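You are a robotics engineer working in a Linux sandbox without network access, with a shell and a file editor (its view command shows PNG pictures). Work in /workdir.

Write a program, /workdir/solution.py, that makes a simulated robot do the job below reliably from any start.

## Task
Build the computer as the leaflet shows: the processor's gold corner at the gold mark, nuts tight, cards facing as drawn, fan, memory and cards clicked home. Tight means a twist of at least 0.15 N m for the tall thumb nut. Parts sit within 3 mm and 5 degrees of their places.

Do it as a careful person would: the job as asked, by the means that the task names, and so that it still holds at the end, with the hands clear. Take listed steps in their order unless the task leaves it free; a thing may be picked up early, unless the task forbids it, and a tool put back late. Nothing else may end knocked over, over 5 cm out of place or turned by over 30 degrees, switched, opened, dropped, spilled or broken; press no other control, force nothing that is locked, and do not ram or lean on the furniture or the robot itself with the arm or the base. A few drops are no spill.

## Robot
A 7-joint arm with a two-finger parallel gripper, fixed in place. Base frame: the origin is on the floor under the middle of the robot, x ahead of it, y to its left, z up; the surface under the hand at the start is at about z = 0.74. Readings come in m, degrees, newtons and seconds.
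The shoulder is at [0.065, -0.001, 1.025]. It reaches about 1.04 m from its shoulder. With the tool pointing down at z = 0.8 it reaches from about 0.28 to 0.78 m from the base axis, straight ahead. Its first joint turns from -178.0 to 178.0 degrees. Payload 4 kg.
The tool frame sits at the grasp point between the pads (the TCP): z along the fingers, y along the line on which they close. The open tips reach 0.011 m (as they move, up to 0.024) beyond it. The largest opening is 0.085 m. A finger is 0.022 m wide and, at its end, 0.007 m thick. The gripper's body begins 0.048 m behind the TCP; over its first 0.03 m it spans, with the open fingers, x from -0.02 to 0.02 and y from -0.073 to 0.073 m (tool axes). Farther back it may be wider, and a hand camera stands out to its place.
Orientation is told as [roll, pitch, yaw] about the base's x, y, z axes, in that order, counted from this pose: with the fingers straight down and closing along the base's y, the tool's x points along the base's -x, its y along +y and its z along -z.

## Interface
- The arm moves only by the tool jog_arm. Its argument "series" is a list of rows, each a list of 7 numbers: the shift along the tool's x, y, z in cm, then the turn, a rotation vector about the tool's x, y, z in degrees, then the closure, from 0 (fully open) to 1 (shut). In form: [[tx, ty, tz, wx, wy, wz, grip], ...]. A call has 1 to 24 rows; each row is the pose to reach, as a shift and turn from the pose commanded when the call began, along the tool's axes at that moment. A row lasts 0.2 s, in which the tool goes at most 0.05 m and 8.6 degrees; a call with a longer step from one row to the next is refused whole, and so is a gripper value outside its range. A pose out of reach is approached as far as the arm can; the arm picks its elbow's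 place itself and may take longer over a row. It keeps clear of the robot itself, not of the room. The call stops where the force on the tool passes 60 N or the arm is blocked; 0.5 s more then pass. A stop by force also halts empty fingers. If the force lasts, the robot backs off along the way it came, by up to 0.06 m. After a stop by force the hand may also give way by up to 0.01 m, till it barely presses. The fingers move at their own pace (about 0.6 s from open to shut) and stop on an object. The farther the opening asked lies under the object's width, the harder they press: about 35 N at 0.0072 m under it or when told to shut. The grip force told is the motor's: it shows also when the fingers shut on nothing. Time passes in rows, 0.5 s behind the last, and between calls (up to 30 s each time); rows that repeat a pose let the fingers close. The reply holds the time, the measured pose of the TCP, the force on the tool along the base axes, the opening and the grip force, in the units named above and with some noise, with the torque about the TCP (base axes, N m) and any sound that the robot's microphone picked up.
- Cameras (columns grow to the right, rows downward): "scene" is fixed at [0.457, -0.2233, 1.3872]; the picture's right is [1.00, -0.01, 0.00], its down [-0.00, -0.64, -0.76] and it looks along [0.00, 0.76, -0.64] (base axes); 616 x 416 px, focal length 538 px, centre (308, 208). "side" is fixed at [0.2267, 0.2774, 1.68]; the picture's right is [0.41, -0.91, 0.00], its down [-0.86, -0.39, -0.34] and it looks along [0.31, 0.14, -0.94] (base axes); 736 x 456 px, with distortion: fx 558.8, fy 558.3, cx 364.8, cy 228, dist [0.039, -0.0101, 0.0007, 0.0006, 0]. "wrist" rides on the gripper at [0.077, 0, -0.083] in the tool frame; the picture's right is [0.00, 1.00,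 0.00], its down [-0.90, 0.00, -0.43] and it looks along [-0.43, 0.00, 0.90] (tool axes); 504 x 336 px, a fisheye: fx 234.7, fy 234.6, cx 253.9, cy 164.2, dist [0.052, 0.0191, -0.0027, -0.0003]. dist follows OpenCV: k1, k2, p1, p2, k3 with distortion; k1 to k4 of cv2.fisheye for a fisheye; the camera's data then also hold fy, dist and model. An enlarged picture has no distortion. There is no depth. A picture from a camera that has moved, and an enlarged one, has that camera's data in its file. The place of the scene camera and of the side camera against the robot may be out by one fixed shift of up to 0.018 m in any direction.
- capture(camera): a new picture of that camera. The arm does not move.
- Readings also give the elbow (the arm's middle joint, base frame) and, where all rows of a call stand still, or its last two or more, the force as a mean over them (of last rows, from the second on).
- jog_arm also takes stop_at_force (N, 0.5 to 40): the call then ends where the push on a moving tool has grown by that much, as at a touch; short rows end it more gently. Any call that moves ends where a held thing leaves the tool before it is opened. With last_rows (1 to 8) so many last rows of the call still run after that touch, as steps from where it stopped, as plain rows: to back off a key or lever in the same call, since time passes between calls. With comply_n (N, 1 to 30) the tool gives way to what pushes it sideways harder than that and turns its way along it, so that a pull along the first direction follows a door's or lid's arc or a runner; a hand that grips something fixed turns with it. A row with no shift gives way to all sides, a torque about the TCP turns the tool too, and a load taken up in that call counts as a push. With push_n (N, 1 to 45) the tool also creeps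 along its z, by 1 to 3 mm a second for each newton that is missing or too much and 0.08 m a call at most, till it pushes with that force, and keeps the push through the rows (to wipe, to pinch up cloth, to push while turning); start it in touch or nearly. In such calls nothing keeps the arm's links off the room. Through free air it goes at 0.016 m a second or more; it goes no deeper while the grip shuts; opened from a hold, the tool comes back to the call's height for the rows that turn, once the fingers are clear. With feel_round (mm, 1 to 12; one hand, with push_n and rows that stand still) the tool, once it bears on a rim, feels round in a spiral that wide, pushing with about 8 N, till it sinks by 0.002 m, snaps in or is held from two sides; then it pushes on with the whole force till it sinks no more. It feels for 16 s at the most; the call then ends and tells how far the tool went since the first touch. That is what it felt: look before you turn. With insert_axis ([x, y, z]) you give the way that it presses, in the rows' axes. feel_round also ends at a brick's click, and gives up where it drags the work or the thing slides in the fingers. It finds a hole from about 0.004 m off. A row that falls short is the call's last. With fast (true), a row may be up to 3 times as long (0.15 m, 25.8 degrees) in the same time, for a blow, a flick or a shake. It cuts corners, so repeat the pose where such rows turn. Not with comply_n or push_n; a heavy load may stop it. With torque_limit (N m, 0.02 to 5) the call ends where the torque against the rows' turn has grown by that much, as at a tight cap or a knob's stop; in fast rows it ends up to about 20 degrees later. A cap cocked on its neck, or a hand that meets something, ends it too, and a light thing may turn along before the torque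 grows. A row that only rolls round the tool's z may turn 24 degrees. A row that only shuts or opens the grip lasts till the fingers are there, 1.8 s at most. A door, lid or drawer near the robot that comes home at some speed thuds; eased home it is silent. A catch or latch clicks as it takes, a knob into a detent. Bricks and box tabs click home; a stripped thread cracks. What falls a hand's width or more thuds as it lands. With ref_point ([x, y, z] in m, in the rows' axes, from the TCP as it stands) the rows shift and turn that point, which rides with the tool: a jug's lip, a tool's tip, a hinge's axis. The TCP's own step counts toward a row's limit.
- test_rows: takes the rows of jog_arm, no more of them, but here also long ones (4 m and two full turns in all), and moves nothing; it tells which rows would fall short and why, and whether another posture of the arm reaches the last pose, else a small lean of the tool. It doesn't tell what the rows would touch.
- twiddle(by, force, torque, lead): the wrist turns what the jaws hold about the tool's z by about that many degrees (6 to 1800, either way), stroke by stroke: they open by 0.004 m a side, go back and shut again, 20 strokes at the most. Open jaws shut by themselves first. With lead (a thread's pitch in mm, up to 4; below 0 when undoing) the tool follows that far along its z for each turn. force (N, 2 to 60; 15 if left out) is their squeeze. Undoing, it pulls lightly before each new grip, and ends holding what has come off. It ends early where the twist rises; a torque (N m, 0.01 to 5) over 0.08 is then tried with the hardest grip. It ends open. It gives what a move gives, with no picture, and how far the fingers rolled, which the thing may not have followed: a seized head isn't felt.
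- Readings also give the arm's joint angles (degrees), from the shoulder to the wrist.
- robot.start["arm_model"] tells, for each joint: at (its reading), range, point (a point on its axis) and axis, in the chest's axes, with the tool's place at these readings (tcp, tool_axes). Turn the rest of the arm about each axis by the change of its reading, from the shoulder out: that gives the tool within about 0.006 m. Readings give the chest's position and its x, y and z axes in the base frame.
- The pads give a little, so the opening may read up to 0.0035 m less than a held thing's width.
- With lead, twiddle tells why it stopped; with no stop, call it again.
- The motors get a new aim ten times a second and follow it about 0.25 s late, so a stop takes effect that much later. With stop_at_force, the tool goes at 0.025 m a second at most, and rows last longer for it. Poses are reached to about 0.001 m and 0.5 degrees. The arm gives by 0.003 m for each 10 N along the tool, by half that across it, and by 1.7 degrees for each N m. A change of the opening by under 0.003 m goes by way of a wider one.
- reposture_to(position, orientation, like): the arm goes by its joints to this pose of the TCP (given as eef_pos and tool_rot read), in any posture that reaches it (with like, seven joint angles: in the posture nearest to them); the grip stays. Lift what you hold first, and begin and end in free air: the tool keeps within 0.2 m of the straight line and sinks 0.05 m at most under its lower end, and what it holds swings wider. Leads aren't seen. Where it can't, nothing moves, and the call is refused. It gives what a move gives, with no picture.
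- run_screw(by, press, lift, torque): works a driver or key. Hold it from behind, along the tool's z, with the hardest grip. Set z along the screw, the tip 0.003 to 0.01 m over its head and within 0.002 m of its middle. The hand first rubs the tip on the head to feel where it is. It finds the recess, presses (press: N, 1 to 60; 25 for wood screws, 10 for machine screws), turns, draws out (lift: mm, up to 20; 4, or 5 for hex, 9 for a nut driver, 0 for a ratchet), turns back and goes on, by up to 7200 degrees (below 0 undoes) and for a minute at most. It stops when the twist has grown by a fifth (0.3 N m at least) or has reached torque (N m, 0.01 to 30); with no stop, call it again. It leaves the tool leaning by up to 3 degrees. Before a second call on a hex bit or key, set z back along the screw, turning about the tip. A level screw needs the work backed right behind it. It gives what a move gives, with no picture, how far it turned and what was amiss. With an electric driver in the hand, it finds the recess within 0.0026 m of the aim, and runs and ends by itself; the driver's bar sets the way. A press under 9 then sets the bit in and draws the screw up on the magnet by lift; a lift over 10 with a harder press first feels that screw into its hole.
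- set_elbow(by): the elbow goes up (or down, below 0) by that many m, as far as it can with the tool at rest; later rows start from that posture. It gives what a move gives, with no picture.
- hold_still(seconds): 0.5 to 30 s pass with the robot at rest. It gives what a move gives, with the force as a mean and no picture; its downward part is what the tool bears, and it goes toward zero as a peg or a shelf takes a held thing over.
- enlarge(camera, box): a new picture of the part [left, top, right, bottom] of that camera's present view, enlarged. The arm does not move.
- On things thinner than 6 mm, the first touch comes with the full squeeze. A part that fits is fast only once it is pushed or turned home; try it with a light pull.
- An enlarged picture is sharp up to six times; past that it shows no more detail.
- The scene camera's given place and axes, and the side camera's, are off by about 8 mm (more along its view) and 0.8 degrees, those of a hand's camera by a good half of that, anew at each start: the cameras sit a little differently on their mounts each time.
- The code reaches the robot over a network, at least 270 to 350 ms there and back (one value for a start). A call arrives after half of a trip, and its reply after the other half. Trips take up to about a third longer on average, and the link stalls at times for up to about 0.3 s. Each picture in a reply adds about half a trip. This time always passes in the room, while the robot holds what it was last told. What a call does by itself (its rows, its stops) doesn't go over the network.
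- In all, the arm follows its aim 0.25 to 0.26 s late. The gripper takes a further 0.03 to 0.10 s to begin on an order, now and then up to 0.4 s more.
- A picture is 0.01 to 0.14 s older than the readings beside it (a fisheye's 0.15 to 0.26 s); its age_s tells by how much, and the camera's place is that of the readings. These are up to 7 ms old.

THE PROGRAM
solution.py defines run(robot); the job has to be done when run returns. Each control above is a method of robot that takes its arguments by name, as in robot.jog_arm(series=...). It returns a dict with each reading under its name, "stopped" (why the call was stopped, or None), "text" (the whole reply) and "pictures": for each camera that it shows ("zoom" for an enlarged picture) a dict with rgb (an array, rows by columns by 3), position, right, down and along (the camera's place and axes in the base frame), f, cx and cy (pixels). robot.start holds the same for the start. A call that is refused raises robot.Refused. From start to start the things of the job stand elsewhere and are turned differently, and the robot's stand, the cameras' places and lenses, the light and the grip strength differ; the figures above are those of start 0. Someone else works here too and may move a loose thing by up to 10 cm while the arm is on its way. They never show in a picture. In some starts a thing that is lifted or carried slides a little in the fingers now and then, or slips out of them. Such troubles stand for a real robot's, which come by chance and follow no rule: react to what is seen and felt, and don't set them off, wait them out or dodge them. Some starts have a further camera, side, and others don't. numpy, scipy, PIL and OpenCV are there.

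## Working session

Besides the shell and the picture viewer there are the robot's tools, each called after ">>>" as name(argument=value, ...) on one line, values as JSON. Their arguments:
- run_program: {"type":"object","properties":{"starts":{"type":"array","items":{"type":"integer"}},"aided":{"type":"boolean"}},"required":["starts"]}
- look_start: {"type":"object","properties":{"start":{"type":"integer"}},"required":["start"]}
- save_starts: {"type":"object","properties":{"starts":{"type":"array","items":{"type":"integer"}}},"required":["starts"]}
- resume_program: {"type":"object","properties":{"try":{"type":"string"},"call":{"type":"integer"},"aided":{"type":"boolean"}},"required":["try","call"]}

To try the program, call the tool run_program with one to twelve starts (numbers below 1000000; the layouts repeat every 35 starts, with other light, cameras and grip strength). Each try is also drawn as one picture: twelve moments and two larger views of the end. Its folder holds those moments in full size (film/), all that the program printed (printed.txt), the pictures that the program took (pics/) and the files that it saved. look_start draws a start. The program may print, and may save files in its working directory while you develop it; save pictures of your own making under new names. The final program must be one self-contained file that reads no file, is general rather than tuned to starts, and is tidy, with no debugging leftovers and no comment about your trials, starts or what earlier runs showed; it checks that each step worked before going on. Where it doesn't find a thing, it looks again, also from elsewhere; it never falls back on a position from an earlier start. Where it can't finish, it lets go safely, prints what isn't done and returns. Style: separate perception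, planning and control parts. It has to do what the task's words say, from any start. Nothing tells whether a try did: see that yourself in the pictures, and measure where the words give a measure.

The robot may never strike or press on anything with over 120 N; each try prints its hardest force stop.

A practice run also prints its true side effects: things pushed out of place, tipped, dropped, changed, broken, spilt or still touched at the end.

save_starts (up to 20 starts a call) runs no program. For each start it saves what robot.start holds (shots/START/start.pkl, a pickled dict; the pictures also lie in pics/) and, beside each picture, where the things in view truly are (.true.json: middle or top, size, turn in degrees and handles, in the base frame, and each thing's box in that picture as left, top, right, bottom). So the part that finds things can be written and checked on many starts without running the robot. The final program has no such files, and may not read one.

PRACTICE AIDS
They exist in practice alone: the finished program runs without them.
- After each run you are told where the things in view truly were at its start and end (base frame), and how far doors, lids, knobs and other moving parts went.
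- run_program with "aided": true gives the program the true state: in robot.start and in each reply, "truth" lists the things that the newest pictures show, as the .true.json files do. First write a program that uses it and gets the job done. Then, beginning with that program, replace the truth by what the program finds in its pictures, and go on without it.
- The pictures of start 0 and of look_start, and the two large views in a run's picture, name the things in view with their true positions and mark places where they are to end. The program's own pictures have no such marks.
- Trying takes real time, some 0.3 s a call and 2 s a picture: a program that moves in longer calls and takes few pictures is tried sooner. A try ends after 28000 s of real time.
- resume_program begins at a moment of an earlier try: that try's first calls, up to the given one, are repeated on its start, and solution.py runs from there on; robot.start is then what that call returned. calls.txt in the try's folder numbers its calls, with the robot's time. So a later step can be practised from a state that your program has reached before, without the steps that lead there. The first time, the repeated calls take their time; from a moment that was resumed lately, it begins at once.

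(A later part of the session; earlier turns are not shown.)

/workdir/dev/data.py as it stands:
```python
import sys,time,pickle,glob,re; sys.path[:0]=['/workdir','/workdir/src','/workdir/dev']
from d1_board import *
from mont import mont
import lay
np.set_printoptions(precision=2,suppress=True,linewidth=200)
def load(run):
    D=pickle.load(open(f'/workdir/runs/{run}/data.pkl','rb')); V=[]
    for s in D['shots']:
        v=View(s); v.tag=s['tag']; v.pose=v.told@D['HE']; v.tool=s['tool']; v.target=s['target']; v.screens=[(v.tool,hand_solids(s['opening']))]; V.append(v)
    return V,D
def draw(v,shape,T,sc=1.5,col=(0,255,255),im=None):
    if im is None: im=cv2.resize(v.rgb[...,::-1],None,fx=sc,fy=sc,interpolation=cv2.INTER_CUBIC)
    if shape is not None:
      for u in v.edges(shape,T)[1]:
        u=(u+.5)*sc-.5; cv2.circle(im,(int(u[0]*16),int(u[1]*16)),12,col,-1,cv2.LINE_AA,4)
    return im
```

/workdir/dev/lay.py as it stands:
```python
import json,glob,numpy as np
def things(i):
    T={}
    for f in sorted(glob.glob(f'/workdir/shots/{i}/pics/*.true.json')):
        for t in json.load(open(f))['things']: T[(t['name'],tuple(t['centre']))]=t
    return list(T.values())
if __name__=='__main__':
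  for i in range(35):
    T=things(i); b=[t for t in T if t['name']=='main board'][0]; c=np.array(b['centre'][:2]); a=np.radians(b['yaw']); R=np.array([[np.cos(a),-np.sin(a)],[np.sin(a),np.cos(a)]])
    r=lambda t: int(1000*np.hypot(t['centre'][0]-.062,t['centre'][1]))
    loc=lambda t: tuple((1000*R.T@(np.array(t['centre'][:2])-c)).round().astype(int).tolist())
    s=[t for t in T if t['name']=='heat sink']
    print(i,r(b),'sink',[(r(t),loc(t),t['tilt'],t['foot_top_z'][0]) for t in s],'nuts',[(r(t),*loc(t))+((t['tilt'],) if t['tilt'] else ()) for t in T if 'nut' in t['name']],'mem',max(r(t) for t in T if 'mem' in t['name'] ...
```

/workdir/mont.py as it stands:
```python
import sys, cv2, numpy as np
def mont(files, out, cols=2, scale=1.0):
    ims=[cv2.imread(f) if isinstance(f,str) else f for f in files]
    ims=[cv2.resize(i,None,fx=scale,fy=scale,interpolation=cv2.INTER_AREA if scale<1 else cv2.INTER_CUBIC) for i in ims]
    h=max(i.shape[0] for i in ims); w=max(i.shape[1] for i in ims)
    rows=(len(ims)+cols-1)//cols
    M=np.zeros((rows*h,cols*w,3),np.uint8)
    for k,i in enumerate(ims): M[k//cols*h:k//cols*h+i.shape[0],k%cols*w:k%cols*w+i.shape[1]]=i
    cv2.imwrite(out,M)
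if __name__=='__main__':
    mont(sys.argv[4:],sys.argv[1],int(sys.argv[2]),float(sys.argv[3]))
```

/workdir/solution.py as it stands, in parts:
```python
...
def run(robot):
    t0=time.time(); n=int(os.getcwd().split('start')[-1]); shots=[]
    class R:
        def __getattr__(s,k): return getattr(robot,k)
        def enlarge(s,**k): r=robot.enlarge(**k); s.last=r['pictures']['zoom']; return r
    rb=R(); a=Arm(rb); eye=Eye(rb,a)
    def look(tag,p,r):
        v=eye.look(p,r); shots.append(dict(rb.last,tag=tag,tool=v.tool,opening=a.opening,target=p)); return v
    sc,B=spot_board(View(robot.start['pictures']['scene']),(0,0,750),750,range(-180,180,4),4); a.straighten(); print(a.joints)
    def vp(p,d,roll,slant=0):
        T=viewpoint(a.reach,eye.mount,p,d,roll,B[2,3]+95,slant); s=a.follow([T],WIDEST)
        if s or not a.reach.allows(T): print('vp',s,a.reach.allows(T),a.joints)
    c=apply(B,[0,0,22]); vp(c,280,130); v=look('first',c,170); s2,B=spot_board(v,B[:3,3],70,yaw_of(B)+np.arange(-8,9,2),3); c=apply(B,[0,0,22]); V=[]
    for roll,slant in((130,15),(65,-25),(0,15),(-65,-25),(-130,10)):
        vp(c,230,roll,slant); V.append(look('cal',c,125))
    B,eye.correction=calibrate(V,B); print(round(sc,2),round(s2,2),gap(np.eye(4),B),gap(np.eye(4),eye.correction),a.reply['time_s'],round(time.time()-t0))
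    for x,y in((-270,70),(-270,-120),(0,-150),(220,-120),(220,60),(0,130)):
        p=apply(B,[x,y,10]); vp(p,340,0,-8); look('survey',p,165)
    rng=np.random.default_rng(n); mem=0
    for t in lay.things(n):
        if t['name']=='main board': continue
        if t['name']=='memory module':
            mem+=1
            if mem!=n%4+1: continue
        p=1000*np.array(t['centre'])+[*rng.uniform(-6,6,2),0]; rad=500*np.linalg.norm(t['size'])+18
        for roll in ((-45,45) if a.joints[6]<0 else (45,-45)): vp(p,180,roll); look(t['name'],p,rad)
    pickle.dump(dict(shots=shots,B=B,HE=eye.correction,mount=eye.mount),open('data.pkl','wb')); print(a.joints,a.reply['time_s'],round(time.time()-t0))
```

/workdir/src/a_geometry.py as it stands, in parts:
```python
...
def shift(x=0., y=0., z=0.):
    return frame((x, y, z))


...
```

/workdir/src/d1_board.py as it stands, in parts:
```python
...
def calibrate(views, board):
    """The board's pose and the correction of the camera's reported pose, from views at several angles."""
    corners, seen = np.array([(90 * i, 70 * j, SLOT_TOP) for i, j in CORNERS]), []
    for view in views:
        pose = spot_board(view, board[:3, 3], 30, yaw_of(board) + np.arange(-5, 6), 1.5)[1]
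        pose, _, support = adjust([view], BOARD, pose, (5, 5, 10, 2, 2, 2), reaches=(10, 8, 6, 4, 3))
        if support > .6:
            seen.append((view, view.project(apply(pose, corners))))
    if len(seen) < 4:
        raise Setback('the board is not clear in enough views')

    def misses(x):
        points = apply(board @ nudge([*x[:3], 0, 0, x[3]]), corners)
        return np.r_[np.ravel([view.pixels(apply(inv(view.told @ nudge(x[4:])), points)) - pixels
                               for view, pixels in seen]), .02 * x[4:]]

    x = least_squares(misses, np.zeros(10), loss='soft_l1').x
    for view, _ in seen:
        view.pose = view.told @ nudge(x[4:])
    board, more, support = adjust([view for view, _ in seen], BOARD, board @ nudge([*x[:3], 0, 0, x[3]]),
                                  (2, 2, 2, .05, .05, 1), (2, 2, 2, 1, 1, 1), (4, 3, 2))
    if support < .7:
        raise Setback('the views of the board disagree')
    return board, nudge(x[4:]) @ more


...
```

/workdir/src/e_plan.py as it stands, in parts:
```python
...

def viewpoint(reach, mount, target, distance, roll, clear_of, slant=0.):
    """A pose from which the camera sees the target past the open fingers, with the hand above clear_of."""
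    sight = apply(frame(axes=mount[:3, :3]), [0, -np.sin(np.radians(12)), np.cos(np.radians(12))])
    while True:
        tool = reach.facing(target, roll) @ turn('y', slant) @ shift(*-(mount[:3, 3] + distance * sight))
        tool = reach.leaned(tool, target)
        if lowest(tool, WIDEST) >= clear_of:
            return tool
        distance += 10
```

View /workdir/v/a.png

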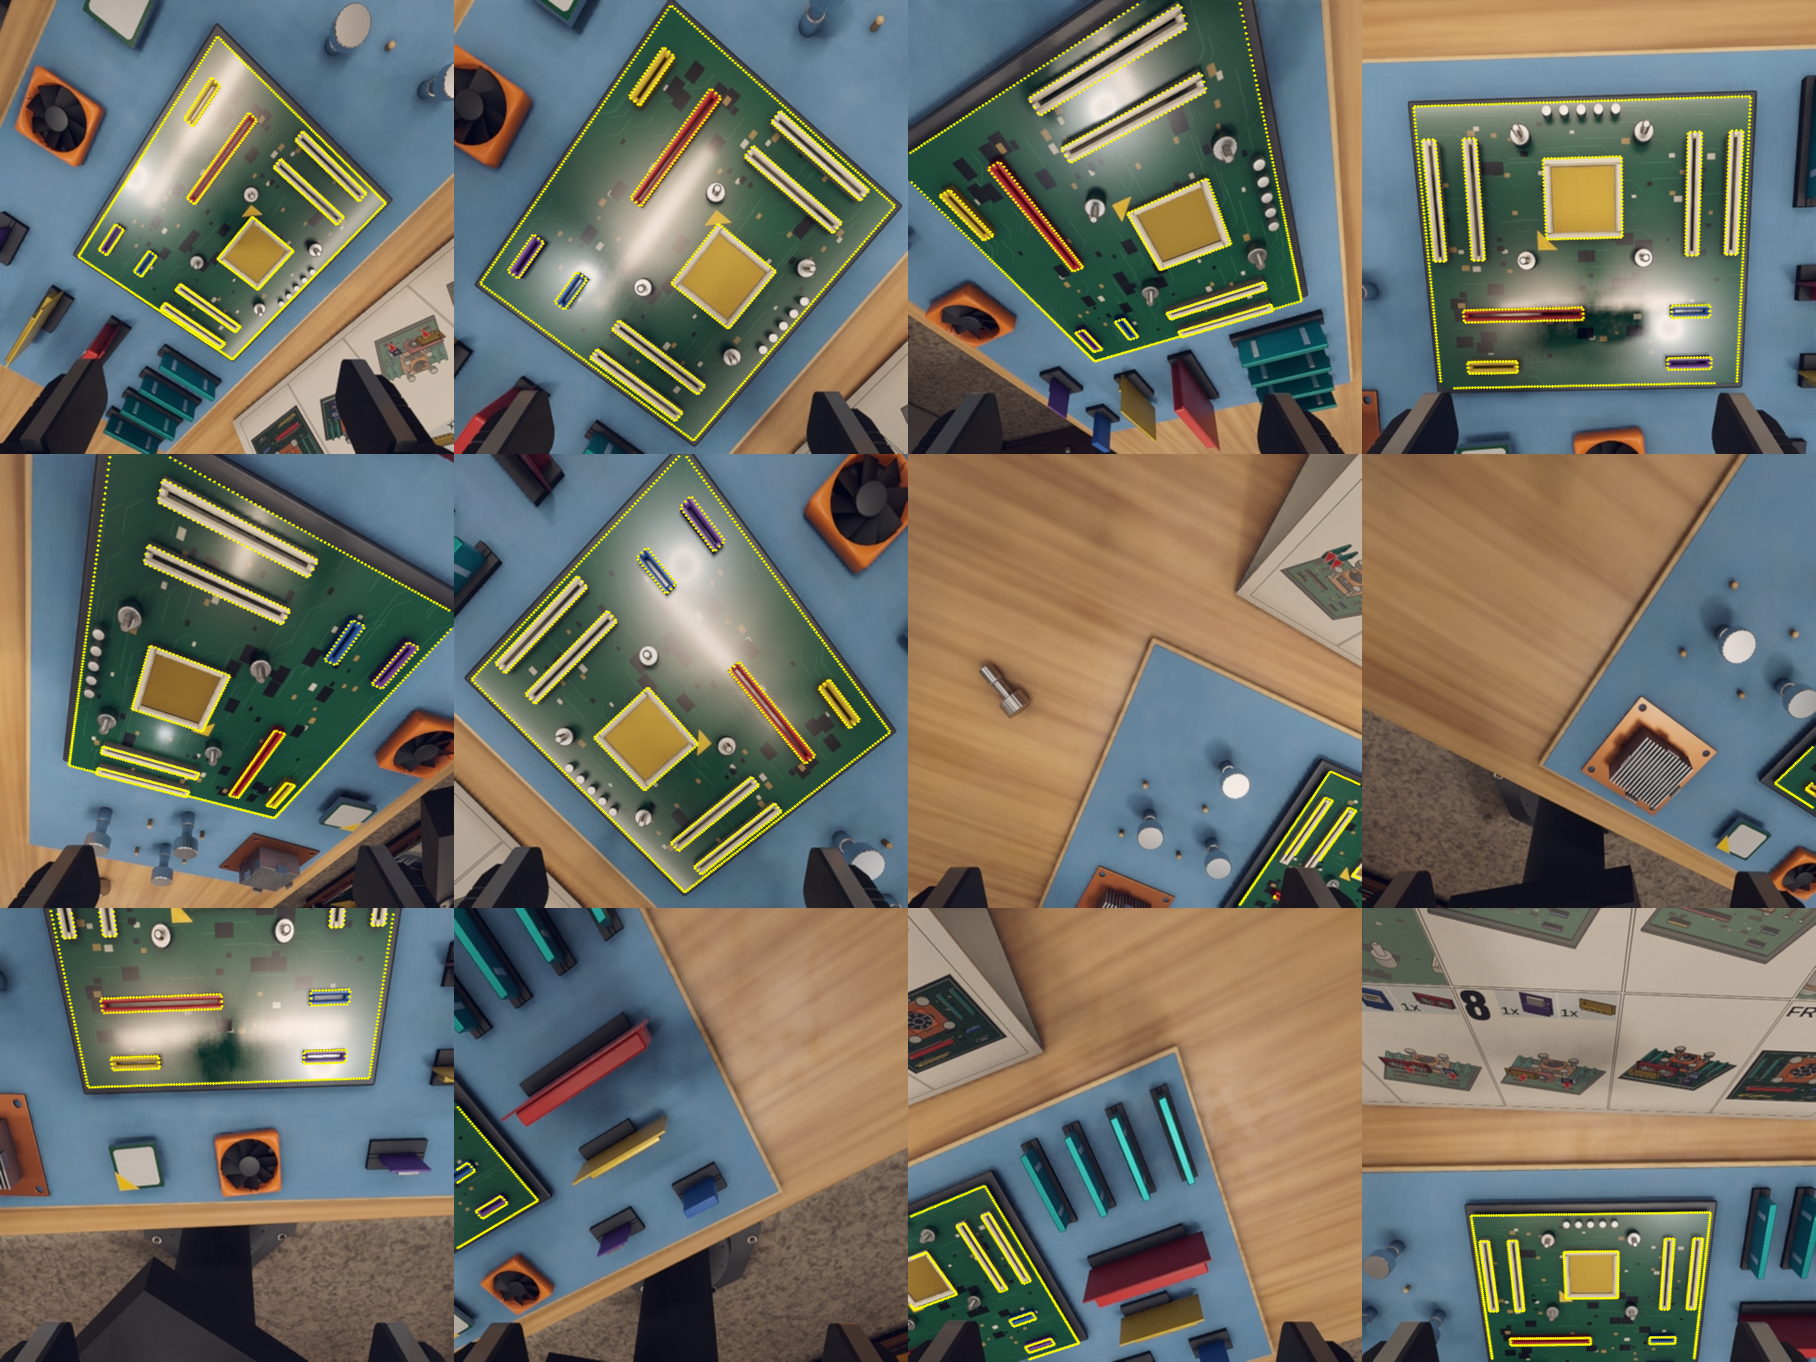

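```bash
cd /workdir; python3 - <<'EOF'
def sub(f,a,b):
    s=open(f).read(); assert a in s,(f,a); open(f,'w').write(s.replace(a,b))
sub('src/d1_board.py','(2, 2, 2, .05, .05, 1), (2, 2, 2, 1, 1, 1), (4, 3, 2))','(2, 2, 2, 0, 0, 1), (2, 2, 2, 1, 1, 1), (4, 3, 2, 2))')
sub('solution.py',"def vp(p,d,roll,slant=0):\n        T=viewpoint(a.reach,eye.mount,p,d,roll,B[2,3]+95,slant);","def vp(p,d,roll,slant=0,side=0,clear=95):\n        T=viewpoint(a.reach,eye.mount,p,d,roll,B[2,3]+clear,slant,side);")
sub('solution.py',"V=[]\n    for roll,slant in((130,15),(65,-25),(0,15),(-65,-25),(-130,10)):\n        vp(c,230,roll,slant);","V=[v]\n    for d,roll,slant,side in((230,100,10,100),(190,60,-25,0),(230,0,10,-100),(150,-40,0,0),(230,-85,-20,100),(190,-125,15,-60)):\n        vp(c,d,roll,slant,side,75);")
sub('solution.py',"split('start')[-1]);","split('start')[-1])%35;")
sub('solution.py',"vp(c,280,130)","vp(c,300,130)")
sub('src/e_plan.py',"clear_of, slant=0.):","clear_of, slant=0., aside=0.):")
sub('src/e_plan.py',"shift(*-(mount[:3, 3] + distance * sight))","shift(*-(mount[:3, 3] + distance * sight + [0, aside, 0]))")
EOF
```

```text
(no output)
```

>>> run_program(starts=[36,40,42,58,59,64,68,51])

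```text
start 36: the program ran to its end; ended at 136 s after 76 calls; force stops 0; side effects: none; picture: runs/018_start36/film.png
truly, at the start (base frame, m): main board middle [0.484, 0.336, 0.769], turned -45.0 degrees; processor middle [0.325, 0.283, 0.764], turned -41.0 degrees; heat sink middle [0.2, 0.497, 0.762], turned 115.0 degrees; tall thumb nut middle [0.331, 0.48, 0.772], turned 150.0 degrees; tall thumb nut middle [0.351, 0.399, 0.772], turned -146.0 degrees; tall thumb nut middle [0.406, 0.535, 0.772], turned 57.0 degrees; tall thumb nut middle [0.4, 0.45, 0.772], turned 13.0 degrees; orange fan middle [0.387, 0.217, 0.758], turned -40.0 degrees; memory module middle [0.633, 0.28, 0.767], turned -45.0 degrees; memory module middle [0.659, 0.253, 0.767], turned -45.0 degrees; memory module middle [0.685, 0.227, 0.767], turned -45.0 degrees; memory module middle [0.711, 0.201, 0.767], turned -45.0 degrees; red graphics card middle [0.603, 0.177, 0.78], turned -45.0 degrees; blue flash drive middle [0.534, 0.074, 0.773], turned -45.0 degrees; yellow sound card middle [0.554, 0.142, 0.774], turned -45.0 degrees; purple radio card middle [0.472, 0.133, 0.77], turned -45.0 degrees
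truly, at the end (base frame, m): main board middle [0.484, 0.336, 0.769], turned -45.0 degrees; processor middle [0.325, 0.283, 0.764], turned -41.0 degrees; heat sink middle [0.2, 0.497, 0.762], turned 115.0 degrees; tall thumb nut middle [0.331, 0.48, 0.772], turned 150.0 degrees; tall thumb nut middle [0.351, 0.399, 0.772], turned -146.0 degrees; tall thumb nut middle [0.406, 0.535, 0.772], turned 57.0 degrees; tall thumb nut middle [0.4, 0.45, 0.772], turned 13.0 degrees; orange fan middle [0.387, 0.217, 0.758], turned -40.0 degrees; memory module middle [0.633, 0.28, 0.767], turned -45.0 degrees; memory module middle [0.659, 0.253, 0.767], turned -45.0 degrees; memory module middle [0.685, 0.227, 0.767], turned -45.0 degrees; memory module middle [0.711, 0.201, 0.767], turned -45.0 degrees; red graphics card middle [0.603, 0.177, 0.78], turned -45.0 degrees; blue flash drive middle [0.534, 0.074, 0.773], turned -45.0 degrees; yellow sound card middle [0.554, 0.142, 0.774], turned -45.0 degrees; purple radio card middle [0.472, 0.133, 0.77], turned -45.0 degrees
[ 12.4  13.9  -7.3  91.    2.   75.2 128.1]
0.7 0.45 [484.26 335.57 751.57  -0.    -0.   -44.97] [-2.43 -3.52  3.75  0.08 -0.15 -0.14] 29.0 29
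[ 30.8  28.1  21.7 109.6 -13.8  44.6  61.8] 135.3 115

start 40: the program ran to its end; ended at 139 s after 76 calls; force stops 0; side effects: none; picture: runs/018_start40/film.png
truly, at the start (base frame, m): main board middle [0.413, 0.477, 0.769], turned -45.0 degrees; processor middle [0.254, 0.424, 0.764], turned -41.0 degrees; heat sink middle [0.153, 0.667, 0.762], turned -153.0 degrees; tall thumb nut middle [0.275, 0.639, 0.772], turned -109.0 degrees; tall thumb nut middle [0.302, 0.557, 0.772], turned -121.0 degrees; tall thumb nut middle [0.287, 0.704, 0.772], turned -156.0 degrees; tall thumb nut middle [0.371, 0.663, 0.772], turned 137.0 degrees; orange fan middle [0.316, 0.359, 0.758], turned -40.0 degrees; memory module middle [0.562, 0.421, 0.767], turned -45.0 degrees; memory module middle [0.588, 0.395, 0.767], turned -45.0 degrees; memory module middle [0.614, 0.369, 0.767], turned -45.0 degrees; memory module middle [0.641, 0.342, 0.767], turned -45.0 degrees; red graphics card middle [0.532, 0.319, 0.78], turned -45.0 degrees; blue flash drive middle [0.463, 0.216, 0.773], turned -45.0 degrees; yellow sound card middle [0.484, 0.283, 0.774], turned -45.0 degrees; purple radio card middle [0.402, 0.275, 0.77], turned -45.0 degrees
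truly, at the end (base frame, m): main board middle [0.413, 0.477, 0.769], turned -45.0 degrees; processor middle [0.254, 0.424, 0.764], turned -41.0 degrees; heat sink middle [0.153, 0.667, 0.762], turned -153.0 degrees; tall thumb nut middle [0.275, 0.639, 0.772], turned -109.0 degrees; tall thumb nut middle [0.302, 0.557, 0.772], turned -121.0 degrees; tall thumb nut middle [0.287, 0.704, 0.772], turned -156.0 degrees; tall thumb nut middle [0.371, 0.663, 0.772], turned 137.0 degrees; orange fan middle [0.316, 0.359, 0.758], turned -40.0 degrees; memory module middle [0.562, 0.421, 0.767], turned -45.0 degrees; memory module middle [0.588, 0.395, 0.767], turned -45.0 degrees; memory module middle [0.614, 0.369, 0.767], turned -45.0 degrees; memory module middle [0.641, 0.342, 0.767], turned -45.0 degrees; red graphics card middle [0.532, 0.319, 0.78], turned -45.0 degrees; blue flash drive middle [0.463, 0.216, 0.773], turned -45.0 degrees; yellow sound card middle [0.484, 0.283, 0.774], turned -45.0 degrees; purple radio card middle [0.402, 0.275, 0.77], turned -45.0 degrees
[  5.   12.4  -9.6  83.    2.2  84.8 127.9]
0.69 0.4 [413.65 477.54 750.89  -0.    -0.   -44.89] [-1.58  0.82  4.28  0.11  0.02 -0.1 ] 30.3 32
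[ 44.7  28.1  14.4 108.7  -9.4  44.2  57.6] 138.5 128

start 42: the program ran to its end; ended at 129 s after 75 calls; force stops 0; side effects: none; picture: runs/018_start42/film.png
truly, at the start (base frame, m): main board middle [0.441, 0.503, 0.769], turned -44.0 degrees; processor middle [0.283, 0.447, 0.764], turned -40.0 degrees; heat sink middle [0.203, 0.545, 0.766], turned -47.0 degrees; tall thumb nut middle [0.214, 0.666, 0.772], turned 121.0 degrees; tall thumb nut middle [0.252, 0.623, 0.772], turned 33.0 degrees; tall thumb nut middle [0.293, 0.724, 0.772], turned -84.0 degrees; tall thumb nut middle [0.376, 0.691, 0.772], turned 64.0 degrees; orange fan middle [0.345, 0.383, 0.758], turned -39.0 degrees; memory module middle [0.59, 0.45, 0.767], turned -44.0 degrees; memory module middle [0.617, 0.424, 0.767], turned -44.0 degrees; memory module middle [0.644, 0.398, 0.767], turned -44.0 degrees; memory module middle [0.67, 0.373, 0.767], turned -44.0 degrees; red graphics card middle [0.562, 0.347, 0.78], turned -44.0 degrees; blue flash drive middle [0.495, 0.243, 0.773], turned -44.0 degrees; yellow sound card middle [0.514, 0.31, 0.774], turned -44.0 degrees; purple radio card middle [0.432, 0.3, 0.77], turned -44.0 degrees
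truly, at the end (base frame, m): main board middle [0.441, 0.503, 0.769], turned -44.0 degrees; processor middle [0.283, 0.447, 0.764], turned -40.0 degrees; heat sink middle [0.203, 0.545, 0.766], turned -47.0 degrees; tall thumb nut middle [0.214, 0.666, 0.772], turned 121.0 degrees; tall thumb nut middle [0.252, 0.623, 0.772], turned 33.0 degrees; tall thumb nut middle [0.293, 0.724, 0.772], turned -84.0 degrees; tall thumb nut middle [0.376, 0.691, 0.772], turned 64.0 degrees; orange fan middle [0.345, 0.383, 0.758], turned -39.0 degrees; memory module middle [0.59, 0.45, 0.767], turned -44.0 degrees; memory module middle [0.617, 0.424, 0.767], turned -44.0 degrees; memory module middle [0.644, 0.398, 0.767], turned -44.0 degrees; memory module middle [0.67, 0.373, 0.767], turned -44.0 degrees; red graphics card middle [0.562, 0.347, 0.78], turned -44.0 degrees; blue flash drive middle [0.495, 0.243, 0.773], turned -44.0 degrees; yellow sound card middle [0.514, 0.31, 0.774], turned -44.0 degrees; purple radio card middle [0.432, 0.3, 0.77], turned -44.0 degrees
[ 51.1  14.7  -0.6  79.5   0.1  85.7 128.4]
0.65 0.44 [440.66 503.29 751.08  -0.    -0.   -43.92] [ 1.06 -0.49  1.22 -0.02 -0.04 -0.29] 25.7 28
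[ 55.8  33.9  31.3 101.5 -21.8  50.9  68.3] 128.7 111

start 58: the program ran to its end; ended at 141 s after 77 calls; force stops 0; side effects: none; picture: runs/018_start58/film.png
truly, at the start (base frame, m): main board middle [0.555, 0.336, 0.769], turned -45.0 degrees; processor middle [0.396, 0.283, 0.764], turned -41.0 degrees; heat sink middle [0.329, 0.582, 0.761], turned -158.0 degrees; tall thumb nut middle [0.36, 0.48, 0.772], turned 171.0 degrees; tall thumb nut middle [0.399, 0.428, 0.772], turned -45.0 degrees; tall thumb nut middle [0.433, 0.493, 0.772], turned 73.0 degrees; tall thumb nut middle [0.512, 0.521, 0.772], turned 132.0 degrees; orange fan middle [0.457, 0.217, 0.758], turned -40.0 degrees; memory module middle [0.703, 0.28, 0.767], turned -45.0 degrees; memory module middle [0.73, 0.253, 0.767], turned -45.0 degrees; memory module middle [0.756, 0.227, 0.767], turned -45.0 degrees; memory module middle [0.782, 0.201, 0.767], turned -45.0 degrees; red graphics card middle [0.673, 0.177, 0.78], turned -45.0 degrees; blue flash drive middle [0.605, 0.074, 0.773], turned -45.0 degrees; yellow sound card middle [0.625, 0.142, 0.774], turned -45.0 degrees; purple radio card middle [0.543, 0.133, 0.77], turned -45.0 degrees
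truly, at the end (base frame, m): main board middle [0.555, 0.336, 0.769], turned -45.0 degrees; processor middle [0.396, 0.283, 0.764], turned -41.0 degrees; heat sink middle [0.329, 0.582, 0.761], turned -158.0 degrees; tall thumb nut middle [0.36, 0.48, 0.772], turned 171.0 degrees; tall thumb nut middle [0.399, 0.428, 0.772], turned -45.0 degrees; tall thumb nut middle [0.433, 0.493, 0.772], turned 73.0 degrees; tall thumb nut middle [0.512, 0.521, 0.772], turned 132.0 degrees; orange fan middle [0.457, 0.217, 0.758], turned -40.0 degrees; memory module middle [0.703, 0.28, 0.767], turned -45.0 degrees; memory module middle [0.73, 0.253, 0.767], turned -45.0 degrees; memory module middle [0.756, 0.227, 0.767], turned -45.0 degrees; memory module middle [0.782, 0.201, 0.767], turned -45.0 degrees; red graphics card middle [0.673, 0.177, 0.78], turned -45.0 degrees; blue flash drive middle [0.605, 0.074, 0.773], turned -45.0 degrees; yellow sound card middle [0.625, 0.142, 0.774], turned -45.0 degrees; purple radio card middle [0.543, 0.133, 0.77], turned -45.0 degrees
[ -15.4   25.8    0.4   79.4   -0.2   75.1 -129.5]
0.7 0.44 [555.47 336.01 751.09  -0.    -0.   -44.99] [ 1.76 -0.18 -3.43  0.18  0.07  0.3 ] 35.9 35
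[ -2.4  39.3 -33.7  94.3  25.6  54.4 -69.6] 140.4 126

start 59: the program ran to its end; ended at 145 s after 77 calls; force stops 0; side effects: none; picture: runs/018_start59/film.png
truly, at the start (base frame, m): main board middle [0.524, 0.354, 0.769], turned -45.0 degrees; processor middle [0.365, 0.3, 0.764], turned -41.0 degrees; heat sink middle [0.287, 0.399, 0.766], turned -48.0 degrees; tall thumb nut middle [0.238, 0.542, 0.761], turned 147.0 degrees; tall thumb nut middle [0.383, 0.427, 0.772], turned 78.0 degrees; tall thumb nut middle [0.331, 0.545, 0.772], turned 74.0 degrees; tall thumb nut middle [0.452, 0.558, 0.772], turned -162.0 degrees; orange fan middle [0.427, 0.234, 0.758], turned -40.0 degrees; memory module middle [0.673, 0.297, 0.767], turned -45.0 degrees; memory module middle [0.699, 0.271, 0.767], turned -45.0 degrees; memory module middle [0.725, 0.245, 0.767], turned -45.0 degrees; memory module middle [0.752, 0.219, 0.767], turned -45.0 degrees; red graphics card middle [0.643, 0.195, 0.78], turned -45.0 degrees; blue flash drive middle [0.575, 0.092, 0.773], turned -45.0 degrees; yellow sound card middle [0.595, 0.159, 0.774], turned -45.0 degrees; purple radio card middle [0.513, 0.151, 0.77], turned -45.0 degrees
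truly, at the end (base frame, m): main board middle [0.524, 0.354, 0.769], turned -45.0 degrees; processor middle [0.365, 0.3, 0.764], turned -41.0 degrees; heat sink middle [0.287, 0.399, 0.766], turned -48.0 degrees; tall thumb nut middle [0.238, 0.542, 0.761], turned 147.0 degrees; tall thumb nut middle [0.383, 0.427, 0.772], turned 78.0 degrees; tall thumb nut middle [0.331, 0.545, 0.772], turned 74.0 degrees; tall thumb nut middle [0.452, 0.558, 0.772], turned -162.0 degrees; orange fan middle [0.427, 0.234, 0.758], turned -40.0 degrees; memory module middle [0.673, 0.297, 0.767], turned -45.0 degrees; memory module middle [0.699, 0.271, 0.767], turned -45.0 degrees; memory module middle [0.725, 0.245, 0.767], turned -45.0 degrees; memory module middle [0.752, 0.219, 0.767], turned -45.0 degrees; red graphics card middle [0.643, 0.195, 0.78], turned -45.0 degrees; blue flash drive middle [0.575, 0.092, 0.773], turned -45.0 degrees; yellow sound card middle [0.595, 0.159, 0.774], turned -45.0 degrees; purple radio card middle [0.513, 0.151, 0.77], turned -45.0 degrees
[  17.1   28.6   39.2   82.2  -18.2   75.6 -156.9]
0.72 0.39 [524.64 353.22 750.88  -0.    -0.   -44.86] [ 0.02 -1.04 -2.41 -0.01  0.3   0.23] 35.6 35
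[ 24.8  32.1   5.7 100.2  -4.2  48.  -44. ] 143.9 118

start 64: the program ran to its end; ended at 132 s after 75 calls; force stops 0; side effects: none; picture: runs/018_start64/film.png
truly, at the start (base frame, m): main board middle [0.449, 0.301, 0.769], turned -45.0 degrees; processor middle [0.29, 0.247, 0.764], turned -41.0 degrees; heat sink middle [0.212, 0.346, 0.766], turned -48.0 degrees; tall thumb nut middle [0.185, 0.512, 0.761], turned 127.0 degrees; tall thumb nut middle [0.313, 0.427, 0.772], turned 48.0 degrees; tall thumb nut middle [0.33, 0.564, 0.772], turned -31.0 degrees; tall thumb nut middle [0.383, 0.485, 0.772], turned 171.0 degrees; orange fan middle [0.351, 0.182, 0.758], turned -40.0 degrees; memory module middle [0.598, 0.244, 0.767], turned -45.0 degrees; memory module middle [0.624, 0.218, 0.767], turned -45.0 degrees; memory module middle [0.65, 0.192, 0.767], turned -45.0 degrees; memory module middle [0.676, 0.165, 0.767], turned -45.0 degrees; red graphics card middle [0.567, 0.142, 0.78], turned -45.0 degrees; blue flash drive middle [0.499, 0.039, 0.773], turned -45.0 degrees; yellow sound card middle [0.519, 0.106, 0.774], turned -45.0 degrees; purple radio card middle [0.437, 0.098, 0.77], turned -45.0 degrees
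truly, at the end (base frame, m): main board middle [0.449, 0.301, 0.769], turned -45.0 degrees; processor middle [0.29, 0.247, 0.764], turned -41.0 degrees; heat sink middle [0.212, 0.346, 0.766], turned -48.0 degrees; tall thumb nut middle [0.185, 0.512, 0.761], turned 127.0 degrees; tall thumb nut middle [0.313, 0.427, 0.772], turned 48.0 degrees; tall thumb nut middle [0.33, 0.564, 0.772], turned -31.0 degrees; tall thumb nut middle [0.383, 0.485, 0.772], turned 171.0 degrees; orange fan middle [0.351, 0.182, 0.758], turned -40.0 degrees; memory module middle [0.598, 0.244, 0.767], turned -45.0 degrees; memory module middle [0.624, 0.218, 0.767], turned -45.0 degrees; memory module middle [0.65, 0.192, 0.767], turned -45.0 degrees; memory module middle [0.676, 0.165, 0.767], turned -45.0 degrees; red graphics card middle [0.567, 0.142, 0.78], turned -45.0 degrees; blue flash drive middle [0.499, 0.039, 0.773], turned -45.0 degrees; yellow sound card middle [0.519, 0.106, 0.774], turned -45.0 degrees; purple radio card middle [0.437, 0.098, 0.77], turned -45.0 degrees
[ 64.4  18.   -1.9  89.8   0.6  72.2 113.5]
0.65 0.44 [448.59 300.25 751.09  -0.     0.   -44.92] [ 1.42 -0.73 -0.81  0.08 -0.18  0.23] 25.5 30
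[ 27.3  23.5  22.5 117.8 -13.4  40.9  63. ] 131.3 125

start 68: the program ran to its end; ended at 130 s after 75 calls; force stops 0; side effects: none; picture: runs/018_start68/film.png
truly, at the start (base frame, m): main board middle [0.481, 0.473, 0.769], turned -46.0 degrees; processor middle [0.321, 0.422, 0.764], turned -42.0 degrees; heat sink middle [0.205, 0.66, 0.761], turned -149.0 degrees; tall thumb nut middle [0.285, 0.61, 0.772], turned -46.0 degrees; tall thumb nut middle [0.313, 0.589, 0.772], turned -141.0 degrees; tall thumb nut middle [0.324, 0.699, 0.772], turned -61.0 degrees; tall thumb nut middle [0.41, 0.656, 0.772], turned -65.0 degrees; orange fan middle [0.382, 0.356, 0.758], turned -41.0 degrees; memory module middle [0.629, 0.415, 0.767], turned -46.0 degrees; memory module middle [0.654, 0.388, 0.767], turned -46.0 degrees; memory module middle [0.68, 0.362, 0.767], turned -46.0 degrees; memory module middle [0.706, 0.335, 0.767], turned -46.0 degrees; red graphics card middle [0.597, 0.313, 0.78], turned -46.0 degrees; blue flash drive middle [0.527, 0.211, 0.773], turned -46.0 degrees; yellow sound card middle [0.548, 0.278, 0.774], turned -46.0 degrees; purple radio card middle [0.466, 0.27, 0.77], turned -46.0 degrees
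truly, at the end (base frame, m): main board middle [0.481, 0.473, 0.769], turned -46.0 degrees; processor middle [0.321, 0.422, 0.764], turned -42.0 degrees; heat sink middle [0.205, 0.66, 0.761], turned -149.0 degrees; tall thumb nut middle [0.285, 0.61, 0.772], turned -46.0 degrees; tall thumb nut middle [0.313, 0.589, 0.772], turned -141.0 degrees; tall thumb nut middle [0.324, 0.699, 0.772], turned -61.0 degrees; tall thumb nut middle [0.41, 0.656, 0.772], turned -65.0 degrees; orange fan middle [0.382, 0.356, 0.758], turned -41.0 degrees; memory module middle [0.629, 0.415, 0.767], turned -46.0 degrees; memory module middle [0.654, 0.388, 0.767], turned -46.0 degrees; memory module middle [0.68, 0.362, 0.767], turned -46.0 degrees; memory module middle [0.706, 0.335, 0.767], turned -46.0 degrees; red graphics card middle [0.597, 0.313, 0.78], turned -46.0 degrees; blue flash drive middle [0.527, 0.211, 0.773], turned -46.0 degrees; yellow sound card middle [0.548, 0.278, 0.774], turned -46.0 degrees; purple radio card middle [0.466, 0.27, 0.77], turned -46.0 degrees
[ 27.7  11.9 -15.2  83.9   3.1  84.6 137.1]
0.63 0.42 [479.96 473.35 751.     0.     0.   -45.75] [-2.62  0.71 -1.57 -0.37 -0.17  0.11] 25.6 29
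[ 46.7  34.5  25.8  98.2 -18.5  51.7  64.8] 129.0 113

start 51: the program ran to its end; ended at 137 s after 75 calls; force stops 0; side effects: none; picture: runs/018_start51/film.png
truly, at the start (base frame, m): main board middle [0.413, 0.407, 0.769], turned -45.0 degrees; processor middle [0.254, 0.354, 0.764], turned -41.0 degrees; heat sink middle [0.215, 0.655, 0.762], turned 95.0 degrees; tall thumb nut middle [0.235, 0.537, 0.772], turned 172.0 degrees; tall thumb nut middle [0.258, 0.499, 0.772], turned -45.0 degrees; tall thumb nut middle [0.3, 0.609, 0.772], turned -112.0 degrees; tall thumb nut middle [0.383, 0.567, 0.772], turned 7.0 degrees; orange fan middle [0.316, 0.288, 0.758], turned -40.0 degrees; memory module middle [0.562, 0.35, 0.767], turned -45.0 degrees; memory module middle [0.588, 0.324, 0.767], turned -45.0 degrees; memory module middle [0.614, 0.298, 0.767], turned -45.0 degrees; memory module middle [0.641, 0.272, 0.767], turned -45.0 degrees; red graphics card middle [0.532, 0.248, 0.78], turned -45.0 degrees; blue flash drive middle [0.463, 0.145, 0.773], turned -45.0 degrees; yellow sound card middle [0.484, 0.212, 0.774], turned -45.0 degrees; purple radio card middle [0.402, 0.204, 0.77], turned -45.0 degrees
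truly, at the end (base frame, m): main board middle [0.413, 0.407, 0.769], turned -45.0 degrees; processor middle [0.254, 0.354, 0.764], turned -41.0 degrees; heat sink middle [0.215, 0.655, 0.762], turned 95.0 degrees; tall thumb nut middle [0.235, 0.537, 0.772], turned 172.0 degrees; tall thumb nut middle [0.258, 0.499, 0.772], turned -45.0 degrees; tall thumb nut middle [0.3, 0.609, 0.772], turned -112.0 degrees; tall thumb nut middle [0.383, 0.567, 0.772], turned 7.0 degrees; orange fan middle [0.316, 0.288, 0.758], turned -40.0 degrees; memory module middle [0.562, 0.35, 0.767], turned -45.0 degrees; memory module middle [0.588, 0.324, 0.767], turned -45.0 degrees; memory module middle [0.614, 0.298, 0.767], turned -45.0 degrees; memory module middle [0.641, 0.272, 0.767], turned -45.0 degrees; red graphics card middle [0.532, 0.248, 0.78], turned -45.0 degrees; blue flash drive middle [0.463, 0.145, 0.773], turned -45.0 degrees; yellow sound card middle [0.484, 0.212, 0.774], turned -45.0 degrees; purple radio card middle [0.402, 0.204, 0.77], turned -45.0 degrees
[86.7 23.6 -1.  80.6  0.4 75.9 92.2]
0.6 0.52 [413.74 406.9  750.72  -0.    -0.   -44.96] [-2.69  1.93 -6.69 -0.2  -0.08 -0.26] 26.7 29
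[ 58.9  27.9  43.8 117.2 -26.9  45.   76.7] 136.4 122
```

```bash
cd /workdir; cat > /tmp/t.py <<'EOF'
import sys; sys.path.insert(0,'/workdir/dev')
from data import *
ims=[]
for r in sorted(glob.glob('runs/018_*')):
    V,D=load(r[5:]); S=[v for v in V if v.tag=='survey']; ims+=[draw(S[i],None,None,.6) for i in(0,2,3)]
mont(ims,'v/a.png',6,1)
EOF
python3 /tmp/t.py
```

```text
(no output)
```

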